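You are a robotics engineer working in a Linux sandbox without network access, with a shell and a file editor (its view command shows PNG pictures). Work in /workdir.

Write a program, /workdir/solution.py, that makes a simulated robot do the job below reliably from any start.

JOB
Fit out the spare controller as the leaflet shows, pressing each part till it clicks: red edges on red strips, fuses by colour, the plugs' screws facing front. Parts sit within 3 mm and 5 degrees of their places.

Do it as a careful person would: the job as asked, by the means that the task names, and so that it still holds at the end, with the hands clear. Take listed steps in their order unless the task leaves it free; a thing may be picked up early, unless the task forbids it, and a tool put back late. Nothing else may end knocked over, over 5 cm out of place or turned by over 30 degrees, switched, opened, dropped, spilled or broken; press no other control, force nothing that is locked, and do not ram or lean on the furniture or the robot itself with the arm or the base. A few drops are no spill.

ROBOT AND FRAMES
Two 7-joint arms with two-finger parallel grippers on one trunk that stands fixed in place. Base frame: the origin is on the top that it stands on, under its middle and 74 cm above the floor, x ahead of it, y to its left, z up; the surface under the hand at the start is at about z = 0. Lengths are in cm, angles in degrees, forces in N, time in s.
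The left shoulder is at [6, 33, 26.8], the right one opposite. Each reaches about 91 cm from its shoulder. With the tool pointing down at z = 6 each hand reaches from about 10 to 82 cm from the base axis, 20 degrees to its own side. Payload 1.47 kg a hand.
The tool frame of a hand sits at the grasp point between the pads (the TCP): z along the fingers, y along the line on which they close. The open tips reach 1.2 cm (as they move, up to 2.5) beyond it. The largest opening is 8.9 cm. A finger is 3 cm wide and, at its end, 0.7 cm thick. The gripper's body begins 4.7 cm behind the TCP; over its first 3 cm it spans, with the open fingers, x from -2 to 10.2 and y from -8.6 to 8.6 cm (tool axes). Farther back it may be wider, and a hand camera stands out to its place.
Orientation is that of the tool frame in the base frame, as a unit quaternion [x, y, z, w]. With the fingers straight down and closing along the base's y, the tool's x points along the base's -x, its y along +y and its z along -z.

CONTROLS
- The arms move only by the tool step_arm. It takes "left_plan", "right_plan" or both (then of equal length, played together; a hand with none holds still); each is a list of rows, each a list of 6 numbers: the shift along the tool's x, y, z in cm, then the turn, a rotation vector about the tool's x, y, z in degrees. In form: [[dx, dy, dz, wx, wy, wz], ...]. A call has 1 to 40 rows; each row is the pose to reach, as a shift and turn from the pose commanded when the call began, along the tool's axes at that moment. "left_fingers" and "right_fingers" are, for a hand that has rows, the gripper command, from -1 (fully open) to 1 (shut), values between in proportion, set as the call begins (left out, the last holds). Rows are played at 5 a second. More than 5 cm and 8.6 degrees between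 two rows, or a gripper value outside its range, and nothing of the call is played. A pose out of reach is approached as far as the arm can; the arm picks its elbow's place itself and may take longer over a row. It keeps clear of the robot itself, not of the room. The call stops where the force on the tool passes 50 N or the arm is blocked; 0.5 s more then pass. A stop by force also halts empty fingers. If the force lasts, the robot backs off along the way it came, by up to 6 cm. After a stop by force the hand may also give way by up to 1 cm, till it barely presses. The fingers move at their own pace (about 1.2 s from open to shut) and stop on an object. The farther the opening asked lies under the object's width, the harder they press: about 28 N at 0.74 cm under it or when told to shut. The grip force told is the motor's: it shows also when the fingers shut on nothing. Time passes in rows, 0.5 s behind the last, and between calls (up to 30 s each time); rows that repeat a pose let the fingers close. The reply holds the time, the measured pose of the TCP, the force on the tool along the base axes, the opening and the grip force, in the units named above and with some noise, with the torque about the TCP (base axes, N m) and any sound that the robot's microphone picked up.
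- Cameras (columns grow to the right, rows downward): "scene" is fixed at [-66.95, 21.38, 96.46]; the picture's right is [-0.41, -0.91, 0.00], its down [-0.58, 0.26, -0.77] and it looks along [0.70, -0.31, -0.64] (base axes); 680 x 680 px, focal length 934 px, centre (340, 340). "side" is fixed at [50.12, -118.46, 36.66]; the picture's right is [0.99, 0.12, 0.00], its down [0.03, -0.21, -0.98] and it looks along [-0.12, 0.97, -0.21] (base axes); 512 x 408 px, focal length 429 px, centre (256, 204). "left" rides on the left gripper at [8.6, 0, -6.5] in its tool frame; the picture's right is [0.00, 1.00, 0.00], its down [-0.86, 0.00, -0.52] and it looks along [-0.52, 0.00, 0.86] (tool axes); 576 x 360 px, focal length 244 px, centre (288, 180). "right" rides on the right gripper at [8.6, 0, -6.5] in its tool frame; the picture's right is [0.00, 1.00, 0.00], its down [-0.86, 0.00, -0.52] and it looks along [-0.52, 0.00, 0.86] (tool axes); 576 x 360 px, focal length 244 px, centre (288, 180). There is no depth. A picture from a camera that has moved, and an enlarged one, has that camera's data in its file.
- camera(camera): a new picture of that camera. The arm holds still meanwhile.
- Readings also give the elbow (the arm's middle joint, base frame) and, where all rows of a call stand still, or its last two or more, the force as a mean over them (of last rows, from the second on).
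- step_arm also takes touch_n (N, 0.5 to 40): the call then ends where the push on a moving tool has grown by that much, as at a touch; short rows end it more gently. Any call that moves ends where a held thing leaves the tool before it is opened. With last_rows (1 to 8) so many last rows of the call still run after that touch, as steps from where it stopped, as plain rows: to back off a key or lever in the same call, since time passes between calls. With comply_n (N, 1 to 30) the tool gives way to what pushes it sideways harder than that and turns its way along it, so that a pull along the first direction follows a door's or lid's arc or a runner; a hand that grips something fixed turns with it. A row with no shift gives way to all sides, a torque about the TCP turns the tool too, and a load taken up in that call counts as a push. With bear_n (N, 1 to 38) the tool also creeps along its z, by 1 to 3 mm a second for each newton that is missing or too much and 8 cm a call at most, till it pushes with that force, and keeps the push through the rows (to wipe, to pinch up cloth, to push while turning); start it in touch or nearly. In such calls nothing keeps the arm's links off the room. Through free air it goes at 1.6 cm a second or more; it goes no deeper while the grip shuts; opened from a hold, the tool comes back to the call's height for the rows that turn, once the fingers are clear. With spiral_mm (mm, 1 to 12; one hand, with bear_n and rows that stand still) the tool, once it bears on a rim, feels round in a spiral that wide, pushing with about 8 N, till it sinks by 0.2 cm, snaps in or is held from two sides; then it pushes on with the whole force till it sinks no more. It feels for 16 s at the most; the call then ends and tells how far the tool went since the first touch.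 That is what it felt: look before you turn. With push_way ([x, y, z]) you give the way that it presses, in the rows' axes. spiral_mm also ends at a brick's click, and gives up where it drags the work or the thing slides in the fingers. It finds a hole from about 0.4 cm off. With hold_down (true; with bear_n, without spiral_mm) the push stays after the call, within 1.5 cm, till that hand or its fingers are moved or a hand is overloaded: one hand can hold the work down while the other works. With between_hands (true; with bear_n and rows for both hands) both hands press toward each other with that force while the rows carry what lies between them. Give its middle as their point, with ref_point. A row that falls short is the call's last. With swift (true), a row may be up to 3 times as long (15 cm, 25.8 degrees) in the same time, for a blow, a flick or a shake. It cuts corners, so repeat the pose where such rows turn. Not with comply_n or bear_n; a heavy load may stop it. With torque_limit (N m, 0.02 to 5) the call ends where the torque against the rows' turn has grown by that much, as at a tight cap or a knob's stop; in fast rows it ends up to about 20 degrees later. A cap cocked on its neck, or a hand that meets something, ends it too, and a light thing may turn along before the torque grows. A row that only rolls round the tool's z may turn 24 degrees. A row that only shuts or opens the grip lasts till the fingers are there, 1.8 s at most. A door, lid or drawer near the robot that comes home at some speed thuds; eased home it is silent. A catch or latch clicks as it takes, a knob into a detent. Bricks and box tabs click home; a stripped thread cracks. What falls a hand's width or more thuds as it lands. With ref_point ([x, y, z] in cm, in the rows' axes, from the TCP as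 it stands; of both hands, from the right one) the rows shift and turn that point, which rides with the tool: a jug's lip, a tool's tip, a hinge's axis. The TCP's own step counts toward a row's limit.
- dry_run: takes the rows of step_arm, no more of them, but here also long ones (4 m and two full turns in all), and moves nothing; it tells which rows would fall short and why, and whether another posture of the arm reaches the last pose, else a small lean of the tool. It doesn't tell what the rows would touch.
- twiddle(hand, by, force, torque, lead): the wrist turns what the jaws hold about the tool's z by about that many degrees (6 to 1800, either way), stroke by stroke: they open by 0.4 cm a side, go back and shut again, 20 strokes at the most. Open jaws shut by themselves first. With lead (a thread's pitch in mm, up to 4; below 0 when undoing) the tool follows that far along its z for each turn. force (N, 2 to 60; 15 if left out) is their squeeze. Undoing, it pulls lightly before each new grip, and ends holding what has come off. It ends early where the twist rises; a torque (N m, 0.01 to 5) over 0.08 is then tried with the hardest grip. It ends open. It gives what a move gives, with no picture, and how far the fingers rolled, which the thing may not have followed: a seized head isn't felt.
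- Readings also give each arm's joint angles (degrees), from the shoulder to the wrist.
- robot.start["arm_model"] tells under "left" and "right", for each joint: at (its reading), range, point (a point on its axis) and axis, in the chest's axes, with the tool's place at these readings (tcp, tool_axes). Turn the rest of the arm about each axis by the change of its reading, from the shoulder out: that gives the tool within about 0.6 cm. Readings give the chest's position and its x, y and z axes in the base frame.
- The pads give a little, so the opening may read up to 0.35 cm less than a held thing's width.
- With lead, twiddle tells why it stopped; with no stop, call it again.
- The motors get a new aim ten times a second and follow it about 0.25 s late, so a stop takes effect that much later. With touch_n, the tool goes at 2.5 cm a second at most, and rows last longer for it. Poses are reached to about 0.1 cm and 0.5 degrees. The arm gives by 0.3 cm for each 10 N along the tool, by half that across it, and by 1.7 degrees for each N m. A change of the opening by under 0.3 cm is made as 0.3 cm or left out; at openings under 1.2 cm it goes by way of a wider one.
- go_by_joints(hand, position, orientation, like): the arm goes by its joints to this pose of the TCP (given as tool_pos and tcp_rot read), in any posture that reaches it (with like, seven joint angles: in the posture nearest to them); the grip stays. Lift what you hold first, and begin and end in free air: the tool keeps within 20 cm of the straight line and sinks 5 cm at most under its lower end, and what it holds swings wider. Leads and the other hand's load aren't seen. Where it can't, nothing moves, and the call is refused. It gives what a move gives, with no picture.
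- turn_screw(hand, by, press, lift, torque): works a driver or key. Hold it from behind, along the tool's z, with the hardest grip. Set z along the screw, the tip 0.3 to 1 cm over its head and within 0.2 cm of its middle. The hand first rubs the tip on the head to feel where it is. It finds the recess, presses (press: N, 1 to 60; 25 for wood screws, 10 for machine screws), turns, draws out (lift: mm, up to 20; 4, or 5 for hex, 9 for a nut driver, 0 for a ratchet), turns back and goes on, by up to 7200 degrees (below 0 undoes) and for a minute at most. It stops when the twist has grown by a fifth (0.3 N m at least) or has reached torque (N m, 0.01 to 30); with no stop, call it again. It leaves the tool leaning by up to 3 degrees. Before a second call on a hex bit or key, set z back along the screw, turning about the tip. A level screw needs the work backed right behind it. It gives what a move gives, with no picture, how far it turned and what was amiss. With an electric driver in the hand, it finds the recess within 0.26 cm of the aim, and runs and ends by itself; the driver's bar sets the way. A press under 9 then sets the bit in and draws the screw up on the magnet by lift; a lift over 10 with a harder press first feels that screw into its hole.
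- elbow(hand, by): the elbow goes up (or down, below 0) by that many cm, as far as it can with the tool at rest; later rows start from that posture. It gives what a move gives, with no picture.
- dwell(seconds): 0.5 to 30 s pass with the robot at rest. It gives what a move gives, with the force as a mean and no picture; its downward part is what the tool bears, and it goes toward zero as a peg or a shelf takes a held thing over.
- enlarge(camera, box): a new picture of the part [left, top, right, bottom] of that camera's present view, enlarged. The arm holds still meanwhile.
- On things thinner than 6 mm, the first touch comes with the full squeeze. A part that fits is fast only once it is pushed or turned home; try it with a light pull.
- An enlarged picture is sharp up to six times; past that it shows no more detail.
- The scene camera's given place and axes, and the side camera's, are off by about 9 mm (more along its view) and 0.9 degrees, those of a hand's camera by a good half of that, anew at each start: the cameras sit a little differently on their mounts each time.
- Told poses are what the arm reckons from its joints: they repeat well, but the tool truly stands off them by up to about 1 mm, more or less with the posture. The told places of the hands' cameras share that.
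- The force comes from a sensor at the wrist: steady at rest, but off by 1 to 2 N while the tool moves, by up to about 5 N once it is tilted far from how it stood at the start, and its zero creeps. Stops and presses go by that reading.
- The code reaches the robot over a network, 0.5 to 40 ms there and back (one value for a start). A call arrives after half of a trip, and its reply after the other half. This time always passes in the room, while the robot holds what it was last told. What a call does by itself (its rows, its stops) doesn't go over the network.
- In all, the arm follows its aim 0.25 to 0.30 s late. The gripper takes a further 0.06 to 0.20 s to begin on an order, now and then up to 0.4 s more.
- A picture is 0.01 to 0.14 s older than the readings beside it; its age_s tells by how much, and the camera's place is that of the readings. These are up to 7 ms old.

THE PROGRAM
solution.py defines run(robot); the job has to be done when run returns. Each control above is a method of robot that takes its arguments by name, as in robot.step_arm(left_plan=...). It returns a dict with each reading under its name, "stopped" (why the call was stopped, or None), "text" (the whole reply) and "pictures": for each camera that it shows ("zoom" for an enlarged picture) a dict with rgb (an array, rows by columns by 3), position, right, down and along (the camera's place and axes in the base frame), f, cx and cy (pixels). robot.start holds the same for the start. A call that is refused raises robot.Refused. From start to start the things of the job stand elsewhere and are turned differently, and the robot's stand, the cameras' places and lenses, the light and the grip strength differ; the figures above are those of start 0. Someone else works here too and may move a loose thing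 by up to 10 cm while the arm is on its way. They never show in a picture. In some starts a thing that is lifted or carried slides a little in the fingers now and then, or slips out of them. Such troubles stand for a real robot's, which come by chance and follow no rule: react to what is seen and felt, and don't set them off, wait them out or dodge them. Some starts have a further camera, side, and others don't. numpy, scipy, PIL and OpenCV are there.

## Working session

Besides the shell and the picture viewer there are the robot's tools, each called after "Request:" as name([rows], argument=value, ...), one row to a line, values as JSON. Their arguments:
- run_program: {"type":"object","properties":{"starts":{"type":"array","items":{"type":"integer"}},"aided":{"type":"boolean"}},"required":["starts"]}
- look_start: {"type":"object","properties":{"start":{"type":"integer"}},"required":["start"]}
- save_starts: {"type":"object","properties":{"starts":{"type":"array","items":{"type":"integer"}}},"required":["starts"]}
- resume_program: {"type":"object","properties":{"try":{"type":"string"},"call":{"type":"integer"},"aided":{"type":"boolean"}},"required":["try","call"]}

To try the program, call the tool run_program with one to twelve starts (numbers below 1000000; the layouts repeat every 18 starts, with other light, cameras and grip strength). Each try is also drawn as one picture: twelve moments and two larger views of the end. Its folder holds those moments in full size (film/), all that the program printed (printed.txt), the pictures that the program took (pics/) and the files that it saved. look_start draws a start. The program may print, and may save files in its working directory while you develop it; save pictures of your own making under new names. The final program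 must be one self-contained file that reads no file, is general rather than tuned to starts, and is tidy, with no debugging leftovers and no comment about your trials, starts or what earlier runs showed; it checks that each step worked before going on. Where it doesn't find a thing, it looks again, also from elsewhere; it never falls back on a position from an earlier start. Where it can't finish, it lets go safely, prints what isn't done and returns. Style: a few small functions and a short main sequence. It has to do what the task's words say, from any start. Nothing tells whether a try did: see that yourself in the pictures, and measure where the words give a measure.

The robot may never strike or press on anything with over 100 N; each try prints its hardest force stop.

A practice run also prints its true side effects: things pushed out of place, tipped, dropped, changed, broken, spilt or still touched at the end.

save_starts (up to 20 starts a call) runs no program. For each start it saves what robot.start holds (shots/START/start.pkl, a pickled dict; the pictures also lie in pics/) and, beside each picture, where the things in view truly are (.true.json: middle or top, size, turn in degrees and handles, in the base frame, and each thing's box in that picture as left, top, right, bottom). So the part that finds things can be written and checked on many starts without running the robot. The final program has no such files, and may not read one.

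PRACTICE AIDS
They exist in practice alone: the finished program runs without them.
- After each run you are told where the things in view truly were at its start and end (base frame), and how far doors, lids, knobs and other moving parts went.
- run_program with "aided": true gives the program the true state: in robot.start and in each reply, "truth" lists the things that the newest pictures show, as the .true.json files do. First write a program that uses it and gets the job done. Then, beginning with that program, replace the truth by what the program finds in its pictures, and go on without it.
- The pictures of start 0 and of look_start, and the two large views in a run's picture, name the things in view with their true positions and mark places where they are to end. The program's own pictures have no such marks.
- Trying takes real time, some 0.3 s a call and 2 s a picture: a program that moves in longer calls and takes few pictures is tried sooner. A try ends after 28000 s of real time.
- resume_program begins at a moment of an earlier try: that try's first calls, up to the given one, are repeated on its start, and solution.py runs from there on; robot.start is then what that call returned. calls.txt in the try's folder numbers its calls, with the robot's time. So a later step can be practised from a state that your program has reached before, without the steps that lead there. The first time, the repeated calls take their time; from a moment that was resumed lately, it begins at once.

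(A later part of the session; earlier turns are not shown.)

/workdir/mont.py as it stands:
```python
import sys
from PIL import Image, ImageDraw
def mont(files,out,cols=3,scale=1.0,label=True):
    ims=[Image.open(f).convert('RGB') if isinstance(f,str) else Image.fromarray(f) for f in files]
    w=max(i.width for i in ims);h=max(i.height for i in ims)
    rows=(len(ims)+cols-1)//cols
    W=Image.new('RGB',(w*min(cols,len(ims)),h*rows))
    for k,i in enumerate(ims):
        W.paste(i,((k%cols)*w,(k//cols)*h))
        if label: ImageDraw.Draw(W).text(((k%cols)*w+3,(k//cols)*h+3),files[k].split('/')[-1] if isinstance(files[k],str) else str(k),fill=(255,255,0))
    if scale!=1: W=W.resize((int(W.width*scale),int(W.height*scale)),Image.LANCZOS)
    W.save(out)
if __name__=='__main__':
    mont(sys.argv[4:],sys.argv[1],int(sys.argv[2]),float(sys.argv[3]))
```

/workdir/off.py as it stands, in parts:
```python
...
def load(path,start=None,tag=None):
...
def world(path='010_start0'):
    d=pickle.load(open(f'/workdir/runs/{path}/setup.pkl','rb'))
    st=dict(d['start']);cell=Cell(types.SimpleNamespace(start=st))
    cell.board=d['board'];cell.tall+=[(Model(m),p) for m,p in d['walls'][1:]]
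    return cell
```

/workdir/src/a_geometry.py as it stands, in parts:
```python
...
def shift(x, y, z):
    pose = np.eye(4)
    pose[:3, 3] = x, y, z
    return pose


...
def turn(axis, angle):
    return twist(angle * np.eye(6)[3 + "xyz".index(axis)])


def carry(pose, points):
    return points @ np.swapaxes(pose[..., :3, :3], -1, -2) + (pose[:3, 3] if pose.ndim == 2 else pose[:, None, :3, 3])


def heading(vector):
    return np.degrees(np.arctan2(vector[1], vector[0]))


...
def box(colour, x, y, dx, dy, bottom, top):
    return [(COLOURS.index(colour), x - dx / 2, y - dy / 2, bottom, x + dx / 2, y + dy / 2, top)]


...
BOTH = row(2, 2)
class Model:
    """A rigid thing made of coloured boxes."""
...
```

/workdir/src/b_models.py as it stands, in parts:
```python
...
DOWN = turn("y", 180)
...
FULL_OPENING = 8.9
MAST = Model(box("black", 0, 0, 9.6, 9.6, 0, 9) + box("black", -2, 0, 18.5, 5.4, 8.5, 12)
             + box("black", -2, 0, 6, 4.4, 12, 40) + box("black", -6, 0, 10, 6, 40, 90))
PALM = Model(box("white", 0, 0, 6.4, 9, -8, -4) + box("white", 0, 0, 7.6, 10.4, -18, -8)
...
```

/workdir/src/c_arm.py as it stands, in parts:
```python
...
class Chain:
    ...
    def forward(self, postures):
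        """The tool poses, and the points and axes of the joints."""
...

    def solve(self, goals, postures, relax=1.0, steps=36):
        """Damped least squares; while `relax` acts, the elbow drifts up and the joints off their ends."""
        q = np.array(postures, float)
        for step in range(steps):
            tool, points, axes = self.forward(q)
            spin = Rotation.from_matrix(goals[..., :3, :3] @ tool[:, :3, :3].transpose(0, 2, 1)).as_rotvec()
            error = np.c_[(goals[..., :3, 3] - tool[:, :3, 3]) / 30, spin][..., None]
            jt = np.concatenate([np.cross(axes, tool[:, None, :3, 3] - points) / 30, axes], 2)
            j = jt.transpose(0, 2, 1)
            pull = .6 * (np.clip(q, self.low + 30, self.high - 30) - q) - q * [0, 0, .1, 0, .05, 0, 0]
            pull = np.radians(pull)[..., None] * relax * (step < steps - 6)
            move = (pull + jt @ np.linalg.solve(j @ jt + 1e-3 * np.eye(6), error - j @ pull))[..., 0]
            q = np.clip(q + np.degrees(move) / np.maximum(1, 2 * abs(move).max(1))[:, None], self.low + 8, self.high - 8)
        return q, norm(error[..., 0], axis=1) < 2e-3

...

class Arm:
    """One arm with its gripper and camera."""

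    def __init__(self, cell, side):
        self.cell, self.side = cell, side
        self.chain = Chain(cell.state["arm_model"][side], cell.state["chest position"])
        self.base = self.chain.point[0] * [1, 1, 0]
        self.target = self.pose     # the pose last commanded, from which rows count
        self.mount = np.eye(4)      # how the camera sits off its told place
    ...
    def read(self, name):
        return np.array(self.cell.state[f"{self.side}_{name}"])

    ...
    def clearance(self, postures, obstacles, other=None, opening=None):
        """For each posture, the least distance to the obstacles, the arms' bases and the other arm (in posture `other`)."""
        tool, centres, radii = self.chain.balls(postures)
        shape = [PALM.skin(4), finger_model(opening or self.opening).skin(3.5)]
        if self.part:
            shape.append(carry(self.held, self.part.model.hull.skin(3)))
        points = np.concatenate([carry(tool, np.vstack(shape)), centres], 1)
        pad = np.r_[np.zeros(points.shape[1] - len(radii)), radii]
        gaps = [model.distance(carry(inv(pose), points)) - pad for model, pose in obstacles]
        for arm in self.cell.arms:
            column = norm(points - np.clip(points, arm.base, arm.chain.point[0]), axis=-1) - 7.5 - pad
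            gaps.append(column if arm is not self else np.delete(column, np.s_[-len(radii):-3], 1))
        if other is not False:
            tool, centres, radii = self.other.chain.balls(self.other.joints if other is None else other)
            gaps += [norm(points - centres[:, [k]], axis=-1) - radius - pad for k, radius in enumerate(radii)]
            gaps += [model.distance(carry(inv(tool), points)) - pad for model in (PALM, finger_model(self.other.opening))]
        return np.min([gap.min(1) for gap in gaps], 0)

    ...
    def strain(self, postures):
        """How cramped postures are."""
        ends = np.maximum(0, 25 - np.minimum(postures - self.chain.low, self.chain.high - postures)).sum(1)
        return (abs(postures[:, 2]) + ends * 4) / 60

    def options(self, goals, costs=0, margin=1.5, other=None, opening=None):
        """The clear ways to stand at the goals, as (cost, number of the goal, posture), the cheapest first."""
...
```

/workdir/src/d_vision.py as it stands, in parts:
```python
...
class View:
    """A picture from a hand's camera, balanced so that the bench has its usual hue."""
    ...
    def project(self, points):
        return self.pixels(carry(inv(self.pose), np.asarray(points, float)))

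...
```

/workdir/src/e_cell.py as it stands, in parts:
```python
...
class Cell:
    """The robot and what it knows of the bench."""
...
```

View /workdir/v/a.png

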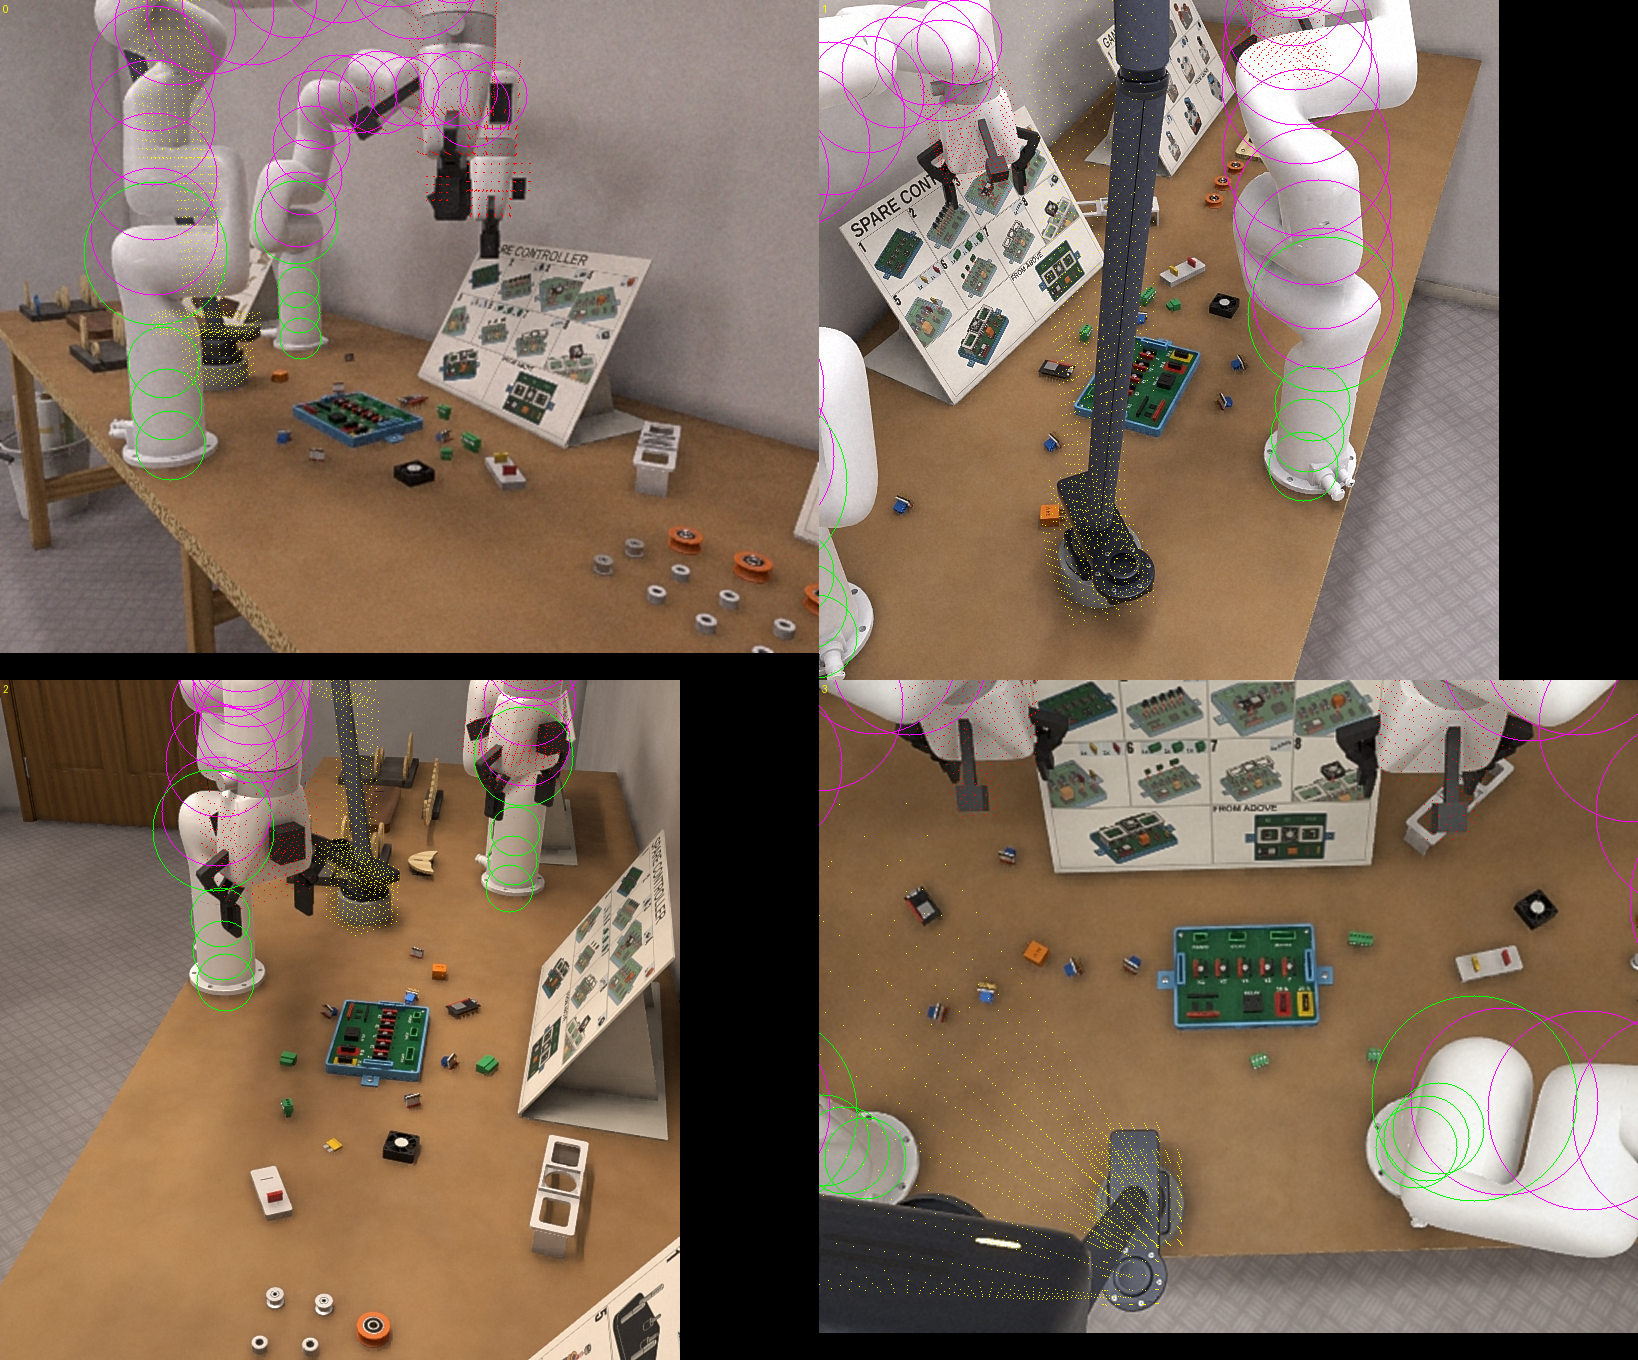

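```bash
cd /workdir; 
python3 - <<'E'
s=open('/workdir/src/c_arm.py').read()
a=s.index('    def solve(');b=s.index('class Arm:')
s=s[:a]+'''    def solve(self, goals, postures, relax=1.0, steps=30):
        """Damped least squares; while `relax` acts, the joints drift off their ends and the elbow keeps its swing."""
        q = np.array(postures, float)
        swing = q[:, 2].copy()
        for step in range(steps):
            tool, points, axes = self.forward(q)
            spin = Rotation.from_matrix(goals[..., :3, :3] @ tool[:, :3, :3].transpose(0, 2, 1)).as_rotvec()
            error = np.c_[(goals[..., :3, 3] - tool[:, :3, 3]) / 30, spin][..., None]
            jt = np.concatenate([np.cross(axes, tool[:, None, :3, 3] - points) / 30, axes], 2)
            j = jt.transpose(0, 2, 1)
            pull = .6 * (np.clip(q, self.low + 25, self.high - 25) - q) + np.outer(swing - q[:, 2], np.eye(7)[2]) * .1
            pull = np.radians(pull)[..., None] * relax * (step < steps - 5)
            move = (pull + jt @ np.linalg.solve(j @ jt + 1e-3 * np.eye(6), error - j @ pull))[..., 0]
            q += np.degrees(move) / np.maximum(1, 2 * abs(move).max(1))[:, None]
            q[:, ::2] = (q[:, ::2] + 180) % 360 - 180 if relax else q[:, ::2]
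            q[:, 1::2] = np.clip(q, self.low, self.high)[:, 1::2]
        return q, (norm(error[..., 0], axis=1) < 2e-3) & (self.leeway(q).min(1) > (7 if relax else 2))

    def leeway(self, postures):
        return np.minimum(postures - self.low, self.high - postures)

    def postures(self, goals):
        """Postures that reach the goals, and the number of the goal that each one reaches."""
        shapes = np.array([(0, 0, 0, 110, 0, 80, 0), (0, 0, 0, 110, 75, 50, 0), (-40, -20, 45, 150, 35, 50, 0),
                           (-75, -15, 65, 160, -148, -35, 0), (-75, 15, 80, 155, 148, -30, 0)])
        shapes = np.vstack([shapes, shapes[1:] * [-1, 1, -1, 1, -1, 1, 1]])
        seeds = np.vstack([shapes + heading(goal[:3, 3] - self.point[0]) * np.eye(7)[0] for goal in goals])
        index = np.repeat(np.arange(len(goals)), len(shapes))
        rolls = (inv(self.forward(seeds)[0]) @ np.array(goals)[index])[:, :2, :2]
        seeds[:, 6] = np.degrees(np.arctan2(rolls[:, 1, 0] - rolls[:, 0, 1], rolls[:, 0, 0] + rolls[:, 1, 1]))
        q, solved = self.solve(np.array(goals)[index], seeds)
        return q[solved], index[solved]

    def balls(self, postures):
        """Tool poses, and centres and radii of balls that cover the arm from the shoulder to the wrist."""
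        tool, p, axes = self.forward(postures)
        spans = [(0, 2, (.2, .45, .7, .9), 7.5), (3, 4, (.15, .3, .45), 7.5), (3, 4, (.6, .8, 1), 6), (4, 6, (.35,), 6)]
        balls = [(p[:, joint] + side * reach * axes[:, joint], radius) for joint, reach, radius in ((1, 5, 7), (3, 7, 7)) for side in BOTH]
        balls += [(p[:, a] + t * (p[:, b] - p[:, a]), radius) for a, b, ts, radius in spans for t in ts]
        balls += [(p[:, 6] - 8 * tool[:, :3, 2], 5.5)]
        return tool, np.stack([centre for centre, _ in balls], 1), np.array([radius for _, radius in balls])


'''+s[b:]
s=s.replace('''            column = norm(points - np.clip(points, arm.base, arm.chain.point[0]), axis=-1) - 7.5 - pad
            gaps.append(column if arm is not self else np.delete(column, np.s_[-len(radii):-3], 1))
''','''            column = norm(points - np.clip(points, arm.base, arm.chain.point[0]), axis=-1) - 5.3 - pad
            gaps.append(column if arm is not self else np.delete(column, np.s_[-len(radii):-5], 1))
        gaps += [np.delete(norm(points - centres[:, [k]], axis=-1) - 6 - pad, np.s_[-len(radii):-2], 1) for k in (0, 1, 4, 5)]
''')
s=s.replace('''        ends = np.maximum(0, 25 - np.minimum(postures - self.chain.low, self.chain.high - postures)).sum(1)
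        return (abs(postures[:, 2]) + ends * 4) / 60
''','''        ends = np.maximum(0, 25 - self.chain.leeway(postures)).sum(1)
        return (abs(postures[:, 2]) + np.maximum(0, abs(postures[:, 4]) - 90) + ends * 3) / 70
''')
open('/workdir/src/c_arm.py','w').write(s)
s=open('/workdir/src/b_models.py').read()
s=s.replace('MAST = Model(box("black", 0, 0, 9.6, 9.6, 0, 9) + box("black", -2, 0, 18.5, 5.4, 8.5, 12)\n             + box','MAST = Model(box("black", 0, 0, 9.8, 6, 0, 9) + box("black", 0, 0, 6, 9.8, 0, 9) + box("black", 0, 0, 8, 8, 0, 9)\n             + box("black", -2, 0, 18.5, 5.4, 8.5, 12) + box')
open('/workdir/src/b_models.py','w').write(s)
E
cat > t.py <<'E'
from off import *
import time
cell=world();L,R=cell.arms
for r in (15,18,21,24,40,66,70,72):
    for z in (3,10):
        t=time.time()
        o=[R.options([shift(6+r,-33,z+4)@DOWN@turn('z',yaw)],other=False,margin=0,opening=3) for yaw in (0,90,180,270)]
        print(r,z,[len(x) for x in o],[round(x[0][0],1) for x in o if x],o[1][0][2].round() if o[1] else '',round(time.time()-t,2))
ims=[]
for s,cam in ((0,'scene'),(2,'scene'),(5,'scene'),(7,'scene'),(9,'scene'),(10,'scene')):
    st=pickle.load(open(f'shots/{s}/start.pkl','rb'))
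    cell=Cell(types.SimpleNamespace(start=st));v=View(st['pictures'][cam],cell.arms[0]);im=v.rgb.copy()
    m=np.zeros(im.shape[:2],np.uint8)
    for a in cell.arms:
        tool,C,Rr=a.chain.balls(a.joints)
        for c,r in zip(C[0],Rr): cv2.circle(m,tuple(np.int32(v.project(c))),int(r*v.f/carry(inv(v.pose),c)[2]),1,-1)
    cv2.drawContours(im,cv2.findContours(m,cv2.RETR_LIST,cv2.CHAIN_APPROX_NONE)[0],-1,(255,0,255),1)
    ims.append(im)
mont(ims,'v/a.png',3,.8)
E
python3 t.py
```

```text
15 3 [0, 0, 0, 0] []  0.05
15 10 [0, 0, 0, 0] []  0.05
18 3 [4, 4, 4, 4] [np.float64(3.5), np.float64(3.5), np.float64(3.6), np.float64(3.8)] [ 72. -22. -58. 159. 148. -37. 132.] 0.05
18 10 [0, 6, 6, 6] [np.float64(2.6), np.float64(2.4), np.float64(2.4)] [ 70. -38. -48. 155. 147. -57. 138.] 0.05
21 3 [4, 4, 4, 4] [np.float64(3.7), np.float64(3.7), np.float64(3.7), np.float64(4.0)] [ 84. -18. -72. 153. 150. -37. 128.] 0.05
21 10 [8, 8, 8, 8] [np.float64(1.8), np.float64(2.3), np.float64(1.7), np.float64(1.2)] [  0. -53.   0. 172.   0.  61. -90.] 0.05
24 3 [9, 9, 9, 9] [np.float64(2.5), np.float64(3.1), np.float64(2.5), np.float64(2.0)] [  0. -30.   0. 174.   0.  36. -90.] 0.06
24 10 [8, 9, 9, 9] [np.float64(1.6), np.float64(2.1), np.float64(1.5), np.float64(1.0)] [  0. -43.   0. 168.   0.  55. -90.] 0.06
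40 3 [6, 9, 9, 9] [np.float64(3.2), np.float64(2.3), np.float64(1.7), np.float64(1.2)] [  0.   3.   0. 143.   0.  34. -90.] 0.06
40 10 [6, 9, 9, 9] [np.float64(1.6), np.float64(1.6), np.float64(1.0), np.float64(0.5)] [  0.  -6.   0. 139.   0.  47. -90.] 0.06
66 3 [5, 5, 5, 5] [np.float64(2.5), np.float64(2.3), np.float64(1.7), np.float64(1.2)] [  0.  47.   0.  74.   0.  59. -90.] 0.05
66 10 [5, 5, 5, 5] [np.float64(1.9), np.float64(1.6), np.float64(1.0), np.float64(0.5)] [  0.  43.   0.  70.   0.  67. -90.] 0.05
70 3 [2, 5, 5, 5] [np.float64(2.7), np.float64(2.3), np.float64(1.7), np.float64(1.2)] [  0.  59.   0.  54.  -0.  68. -90.] 0.05
70 10 [2, 5, 5, 5] [np.float64(2.1), np.float64(1.6), np.float64(1.0), np.float64(0.5)] [  0.  56.   0.  46.  -0.  77. -90.] 0.05
72 3 [0, 5, 5, 5] [np.float64(2.3), np.float64(1.7), np.float64(1.3)] [  0.  70.   0.  34.  -0.  77. -90.] 0.05
72 10 [0, 0, 0, 0] []  0.04
```

View /workdir/v/a.png

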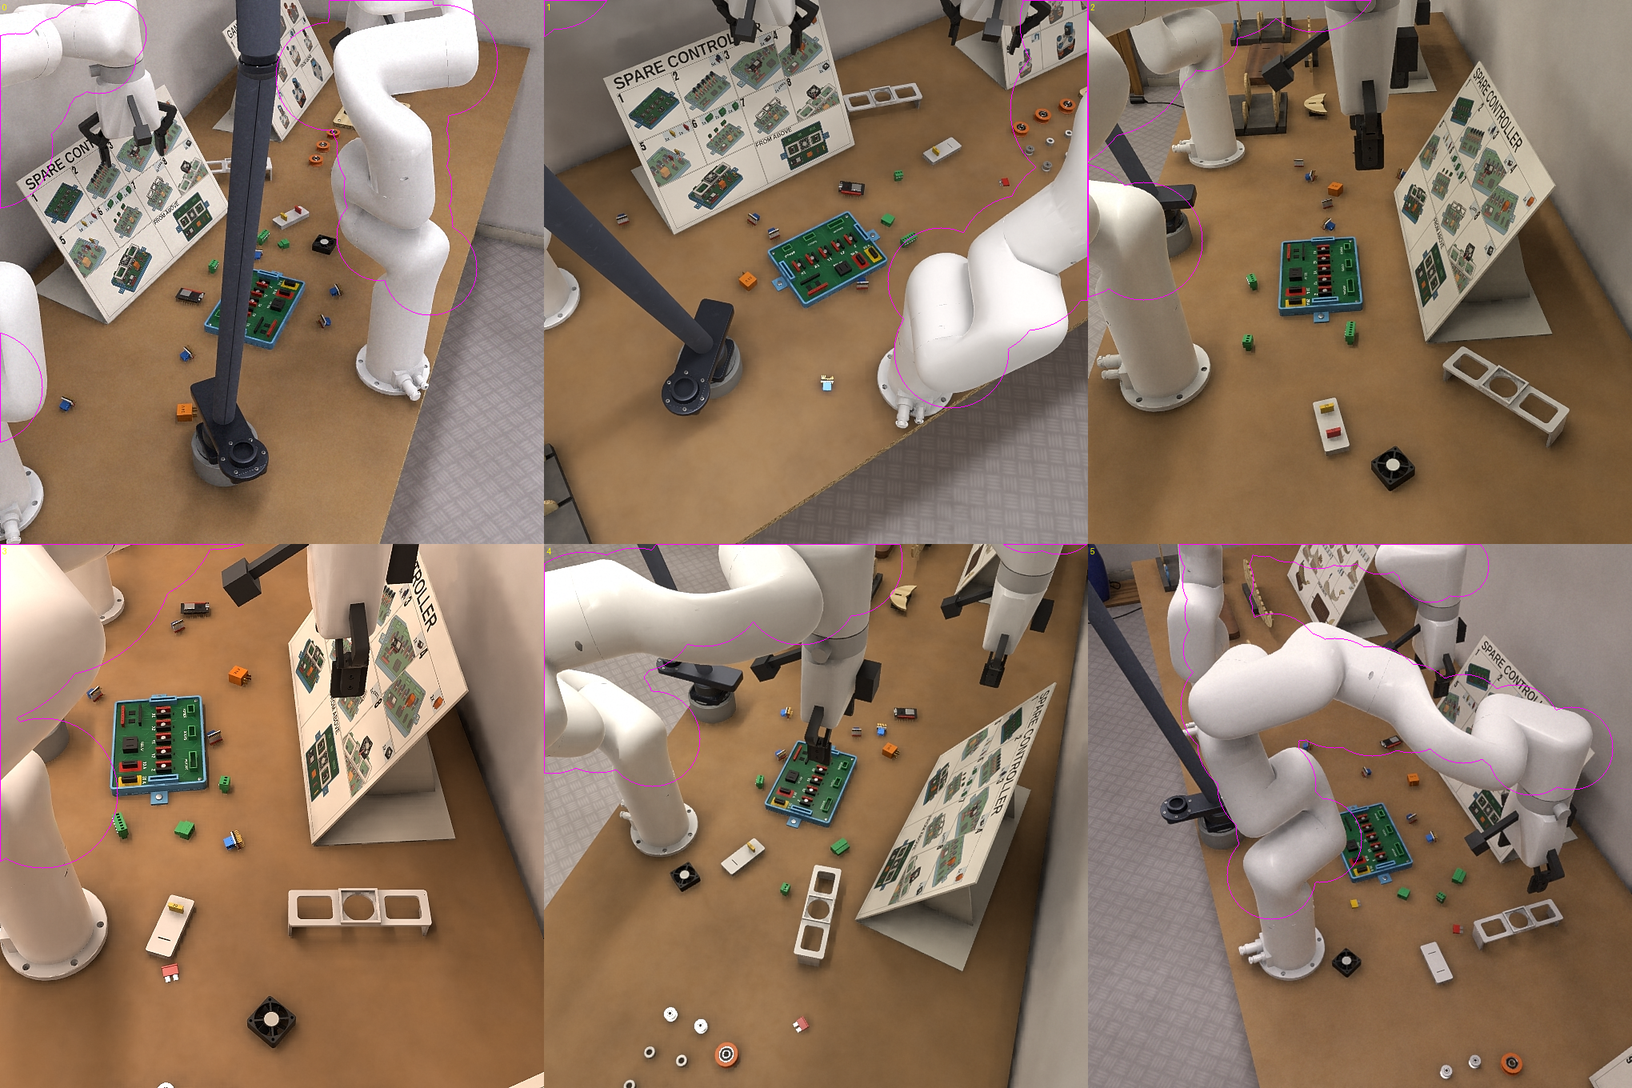

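```bash
cd /workdir && ls -la . src exp && wc -l src/* exp/* && cat build.py dev.py off.py
```

```text
.:
total 176
drwxr-xr-x 10 agent agent  4096 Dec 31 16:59 .
drwxr-xr-x 22 root  root   4096 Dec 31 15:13 ..
drwxr-xr-x  2 agent agent  4096 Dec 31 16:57 __pycache__
-rw-r--r--  1 agent agent  2419 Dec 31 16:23 ba.py
-rw-r--r--  1 agent agent   655 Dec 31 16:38 build.py
-rw-r--r--  1 agent agent   184 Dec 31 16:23 cal005.npy
-rw-r--r--  1 agent agent   176 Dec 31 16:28 cal005b.npy
-rw-r--r--  1 agent agent  1291 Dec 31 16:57 dev.py
-rw-r--r--  1 agent agent  5020 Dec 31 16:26 eng.py
drwxr-xr-x  2 agent agent  4096 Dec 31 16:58 exp
-rw-r--r--  1 agent agent  2149 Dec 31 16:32 kin.py
-rw-r--r--  1 agent agent  2957 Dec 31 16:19 lib.py
-rw-r--r--  1 agent agent  2598 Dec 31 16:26 mfit.py
-rw-r--r--  1 agent agent  3844 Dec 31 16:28 mfit2.py
-rw-r--r--  1 agent agent  1373 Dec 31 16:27 mfit3.py
-rw-r--r--  1 agent agent   762 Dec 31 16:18 mont.py
-rw-r--r--  1 agent agent  1699 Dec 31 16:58 off.py
-rw-r--r--  1 agent agent  1213 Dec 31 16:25 ortho.py
-rw-r--r--  1 agent agent  2371 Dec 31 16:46 pf.py
drwxr-xr-x  2 agent agent  4096 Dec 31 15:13 pics
drwxr-xr-x 16 agent agent  4096 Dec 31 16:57 runs
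drwxr-xr-x 20 agent agent  4096 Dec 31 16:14 shots
-rw-r--r--  1 agent agent 55379 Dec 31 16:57 solution.py
drwxr-xr-x  2 agent agent  4096 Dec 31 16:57 src
drwxr-xr-x  3 agent agent  4096 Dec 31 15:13 start0
-rw-r--r--  1 agent agent   493 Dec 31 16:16 summ.py
-rw-r--r--  1 agent agent   913 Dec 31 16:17 summ2.py
-rw-r--r--  1 agent agent  1008 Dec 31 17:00 t.py
-rw-r--r--  1 agent agent   241 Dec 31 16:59 truths.py
drwxr-xr-x  2 agent agent  4096 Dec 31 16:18 v

exp:
total 36
drwxr-xr-x  2 agent agent 4096 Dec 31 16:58 .
drwxr-xr-x 10 agent agent 4096 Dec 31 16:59 ..
-rw-r--r--  1 agent agent 2003 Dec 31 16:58 base.py
-rw-r--r--  1 agent agent   47 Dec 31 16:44 e1.py
-rw-r--r--  1 agent agent 4004 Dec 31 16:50 e2.py
-rw-r--r--  1 agent agent  993 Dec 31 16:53 e3.py
-rw-r--r--  1 agent agent  980 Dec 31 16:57 e4.py
-rw-r--r--  1 agent agent  716 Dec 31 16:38 survey.py
-rw-r--r--  1 agent agent 2110 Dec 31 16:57 tools.py

src:
total 72
drwxr-xr-x  2 agent agent  4096 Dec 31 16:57 .
drwxr-xr-x 10 agent agent  4096 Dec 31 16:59 ..
-rw-r--r--  1 agent agent  4006 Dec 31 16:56 a_geometry.py
-rw-r--r--  1 agent agent  4922 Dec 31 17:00 b_models.py
-rw-r--r--  1 agent agent  4092 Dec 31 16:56 b_parts.py
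-rw-r--r--  1 agent agent 14054 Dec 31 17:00 c_arm.py
-rw-r--r--  1 agent agent 11791 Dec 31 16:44 d_vision.py
-rw-r--r--  1 agent agent  1202 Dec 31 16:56 e_cell.py
-rw-r--r--  1 agent agent  2659 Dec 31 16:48 f_survey.py
-rw-r--r--  1 agent agent  8521 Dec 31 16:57 g_handling.py
  112 src/a_geometry.py
   95 src/b_models.py
   64 src/b_parts.py
  240 src/c_arm.py
  212 src/d_vision.py
   27 src/e_cell.py
   44 src/f_survey.py
  156 src/g_handling.py
   51 exp/base.py
    2 exp/e1.py
   92 exp/e2.py
   19 exp/e3.py
   23 exp/e4.py
   16 exp/survey.py
   55 exp/tools.py
 1208 total
import sys,glob,re
# python3 build.py [final] [extra files]
args=sys.argv[1:]
final='final' in args
extra=[a for a in args if a!='final']
files=sorted(glob.glob('/workdir/src/*.py'))+extra
text='\n\n\n'.join(open(f).read().strip('\n') for f in files)+'\n'
if final:
    text=''.join(l for l in text.splitlines(True) if not l.rstrip().endswith('# dev'))
else:
    text=text.replace('from scipy.spatial.transform import Rotation\n','from scipy.spatial.transform import Rotation\nimport sys; sys.path.insert(0,"/workdir"); import dev\n',1)
open('/workdir/solution.py','w').write(text)
compile(text,'solution.py','exec')
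print(len(text.splitlines()),'lines')
import pickle,numpy as np,time,os
from PIL import Image
np.set_printoptions(precision=3,suppress=True,linewidth=200)
_f=None
views=[]
def P(*a):
    global _f
    if _f is None: _f=open('dbg.txt','a')
    print(*a,file=_f,flush=True)
def keep(v,tag,**k):
    views.append(dict(tag=tag,rgb=v.rgb,f=v.f,centre=v.centre,told=v.told,tool=v.tool,side=v.arm.side,mount=v.arm.mount.copy(),opening=v.arm.opening,
                      joints={a.side:a.joints for a in v.arm.cell.arms},truth=v.arm.cell.state.get('truth'),**k))
    return v
def save(name='views.pkl',**k): pickle.dump(dict(views=views,**k),open(name,'wb'))
def img(name,rgb): Image.fromarray(np.asarray(rgb,np.uint8)).save(name)
def trace(name,a,r):
    extra=[l for l in r['text'].splitlines() if not l.startswith(('left','right','chest','time','truth','picture','Picture'))] if name in('step_arm','go_by_joints') else []
    if extra: P('   ~',name,'t=%.1f'%r['time'],[e[:110] for e in extra])
_n=0
def overlay(sights,outline,tag):
    global _n
    ims={}
    for v,m,T,o in sights:
        im=ims.setdefault(id(v),v.rgb.copy())
        for q in outline(v,m,T,o,4)[1]: im[int(round(q[1])),int(round(q[0]))]=(255,0,255)
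    _n+=1
    for k,im in enumerate(ims.values()): img('o%03d_%s_%d.png'%(_n,tag,k),im)
    P('   [o%03d]'%_n)
# offline helpers: load the built pieces and saved views
import glob,pickle,sys,types,numpy as np,cv2
sys.path.insert(0,'/workdir')
import dev
from mont import mont
exec('\n\n'.join(open(f).read() for f in sorted(glob.glob('/workdir/src/*.py'))),globals())
def load(path,start=None,tag=None):
    d=pickle.load(open(path if path.endswith('pkl') else path+'/views.pkl','rb'))
    s=int(path.split('start')[-1].split('/')[0])%18
    st=pickle.load(open(f'/workdir/shots/{s}/start.pkl','rb'))
    cell=Cell(types.SimpleNamespace(start=st))
    out=[]
    for r in d['views']:
        if tag and r['tag']!=tag: continue
        arm=cell.arms[r['side']=='right'];arm.mount=r['mount']
        cell.state[arm.side+'_tool_pos']=r['tool'][:3,3];cell.state[arm.side+'_tcp_rot']=Rotation.from_matrix(r['tool'][:3,:3]).as_quat()
        cell.state[arm.side+'_opening']=r['opening']
        for k,q in r['joints'].items(): cell.state[k+'_joint angles']=q
        t=r['told']
        v=View(dict(rgb=r['rgb'],f=r['f'],cx=r['centre'][0]+.5,cy=r['centre'][1]+.5,position=t[:3,3],right=t[:3,0],down=t[:3,1],along=t[:3,2]),arm)
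        v.rec=r;out.append(v)
    return cell,out,d
def draw(v,m,T,others=(),im=None,col=(255,0,255),sp=3,world=True):
    im=v.rgb.copy() if im is None else im
    if world: T=inv(v.pose)@T;others=[(a,inv(v.pose)@b) for a,b in others]
    for p in outline(v,m,T,others,sp)[1]: im[int(round(p[1])),int(round(p[0]))]=col
    return im
def world(path='010_start0'):
    d=pickle.load(open(f'/workdir/runs/{path}/setup.pkl','rb'))
    st=dict(d['start']);cell=Cell(types.SimpleNamespace(start=st))
    cell.board=d['board'];cell.tall+=[(Model(m),p) for m,p in d['walls'][1:]]
    return cell
```

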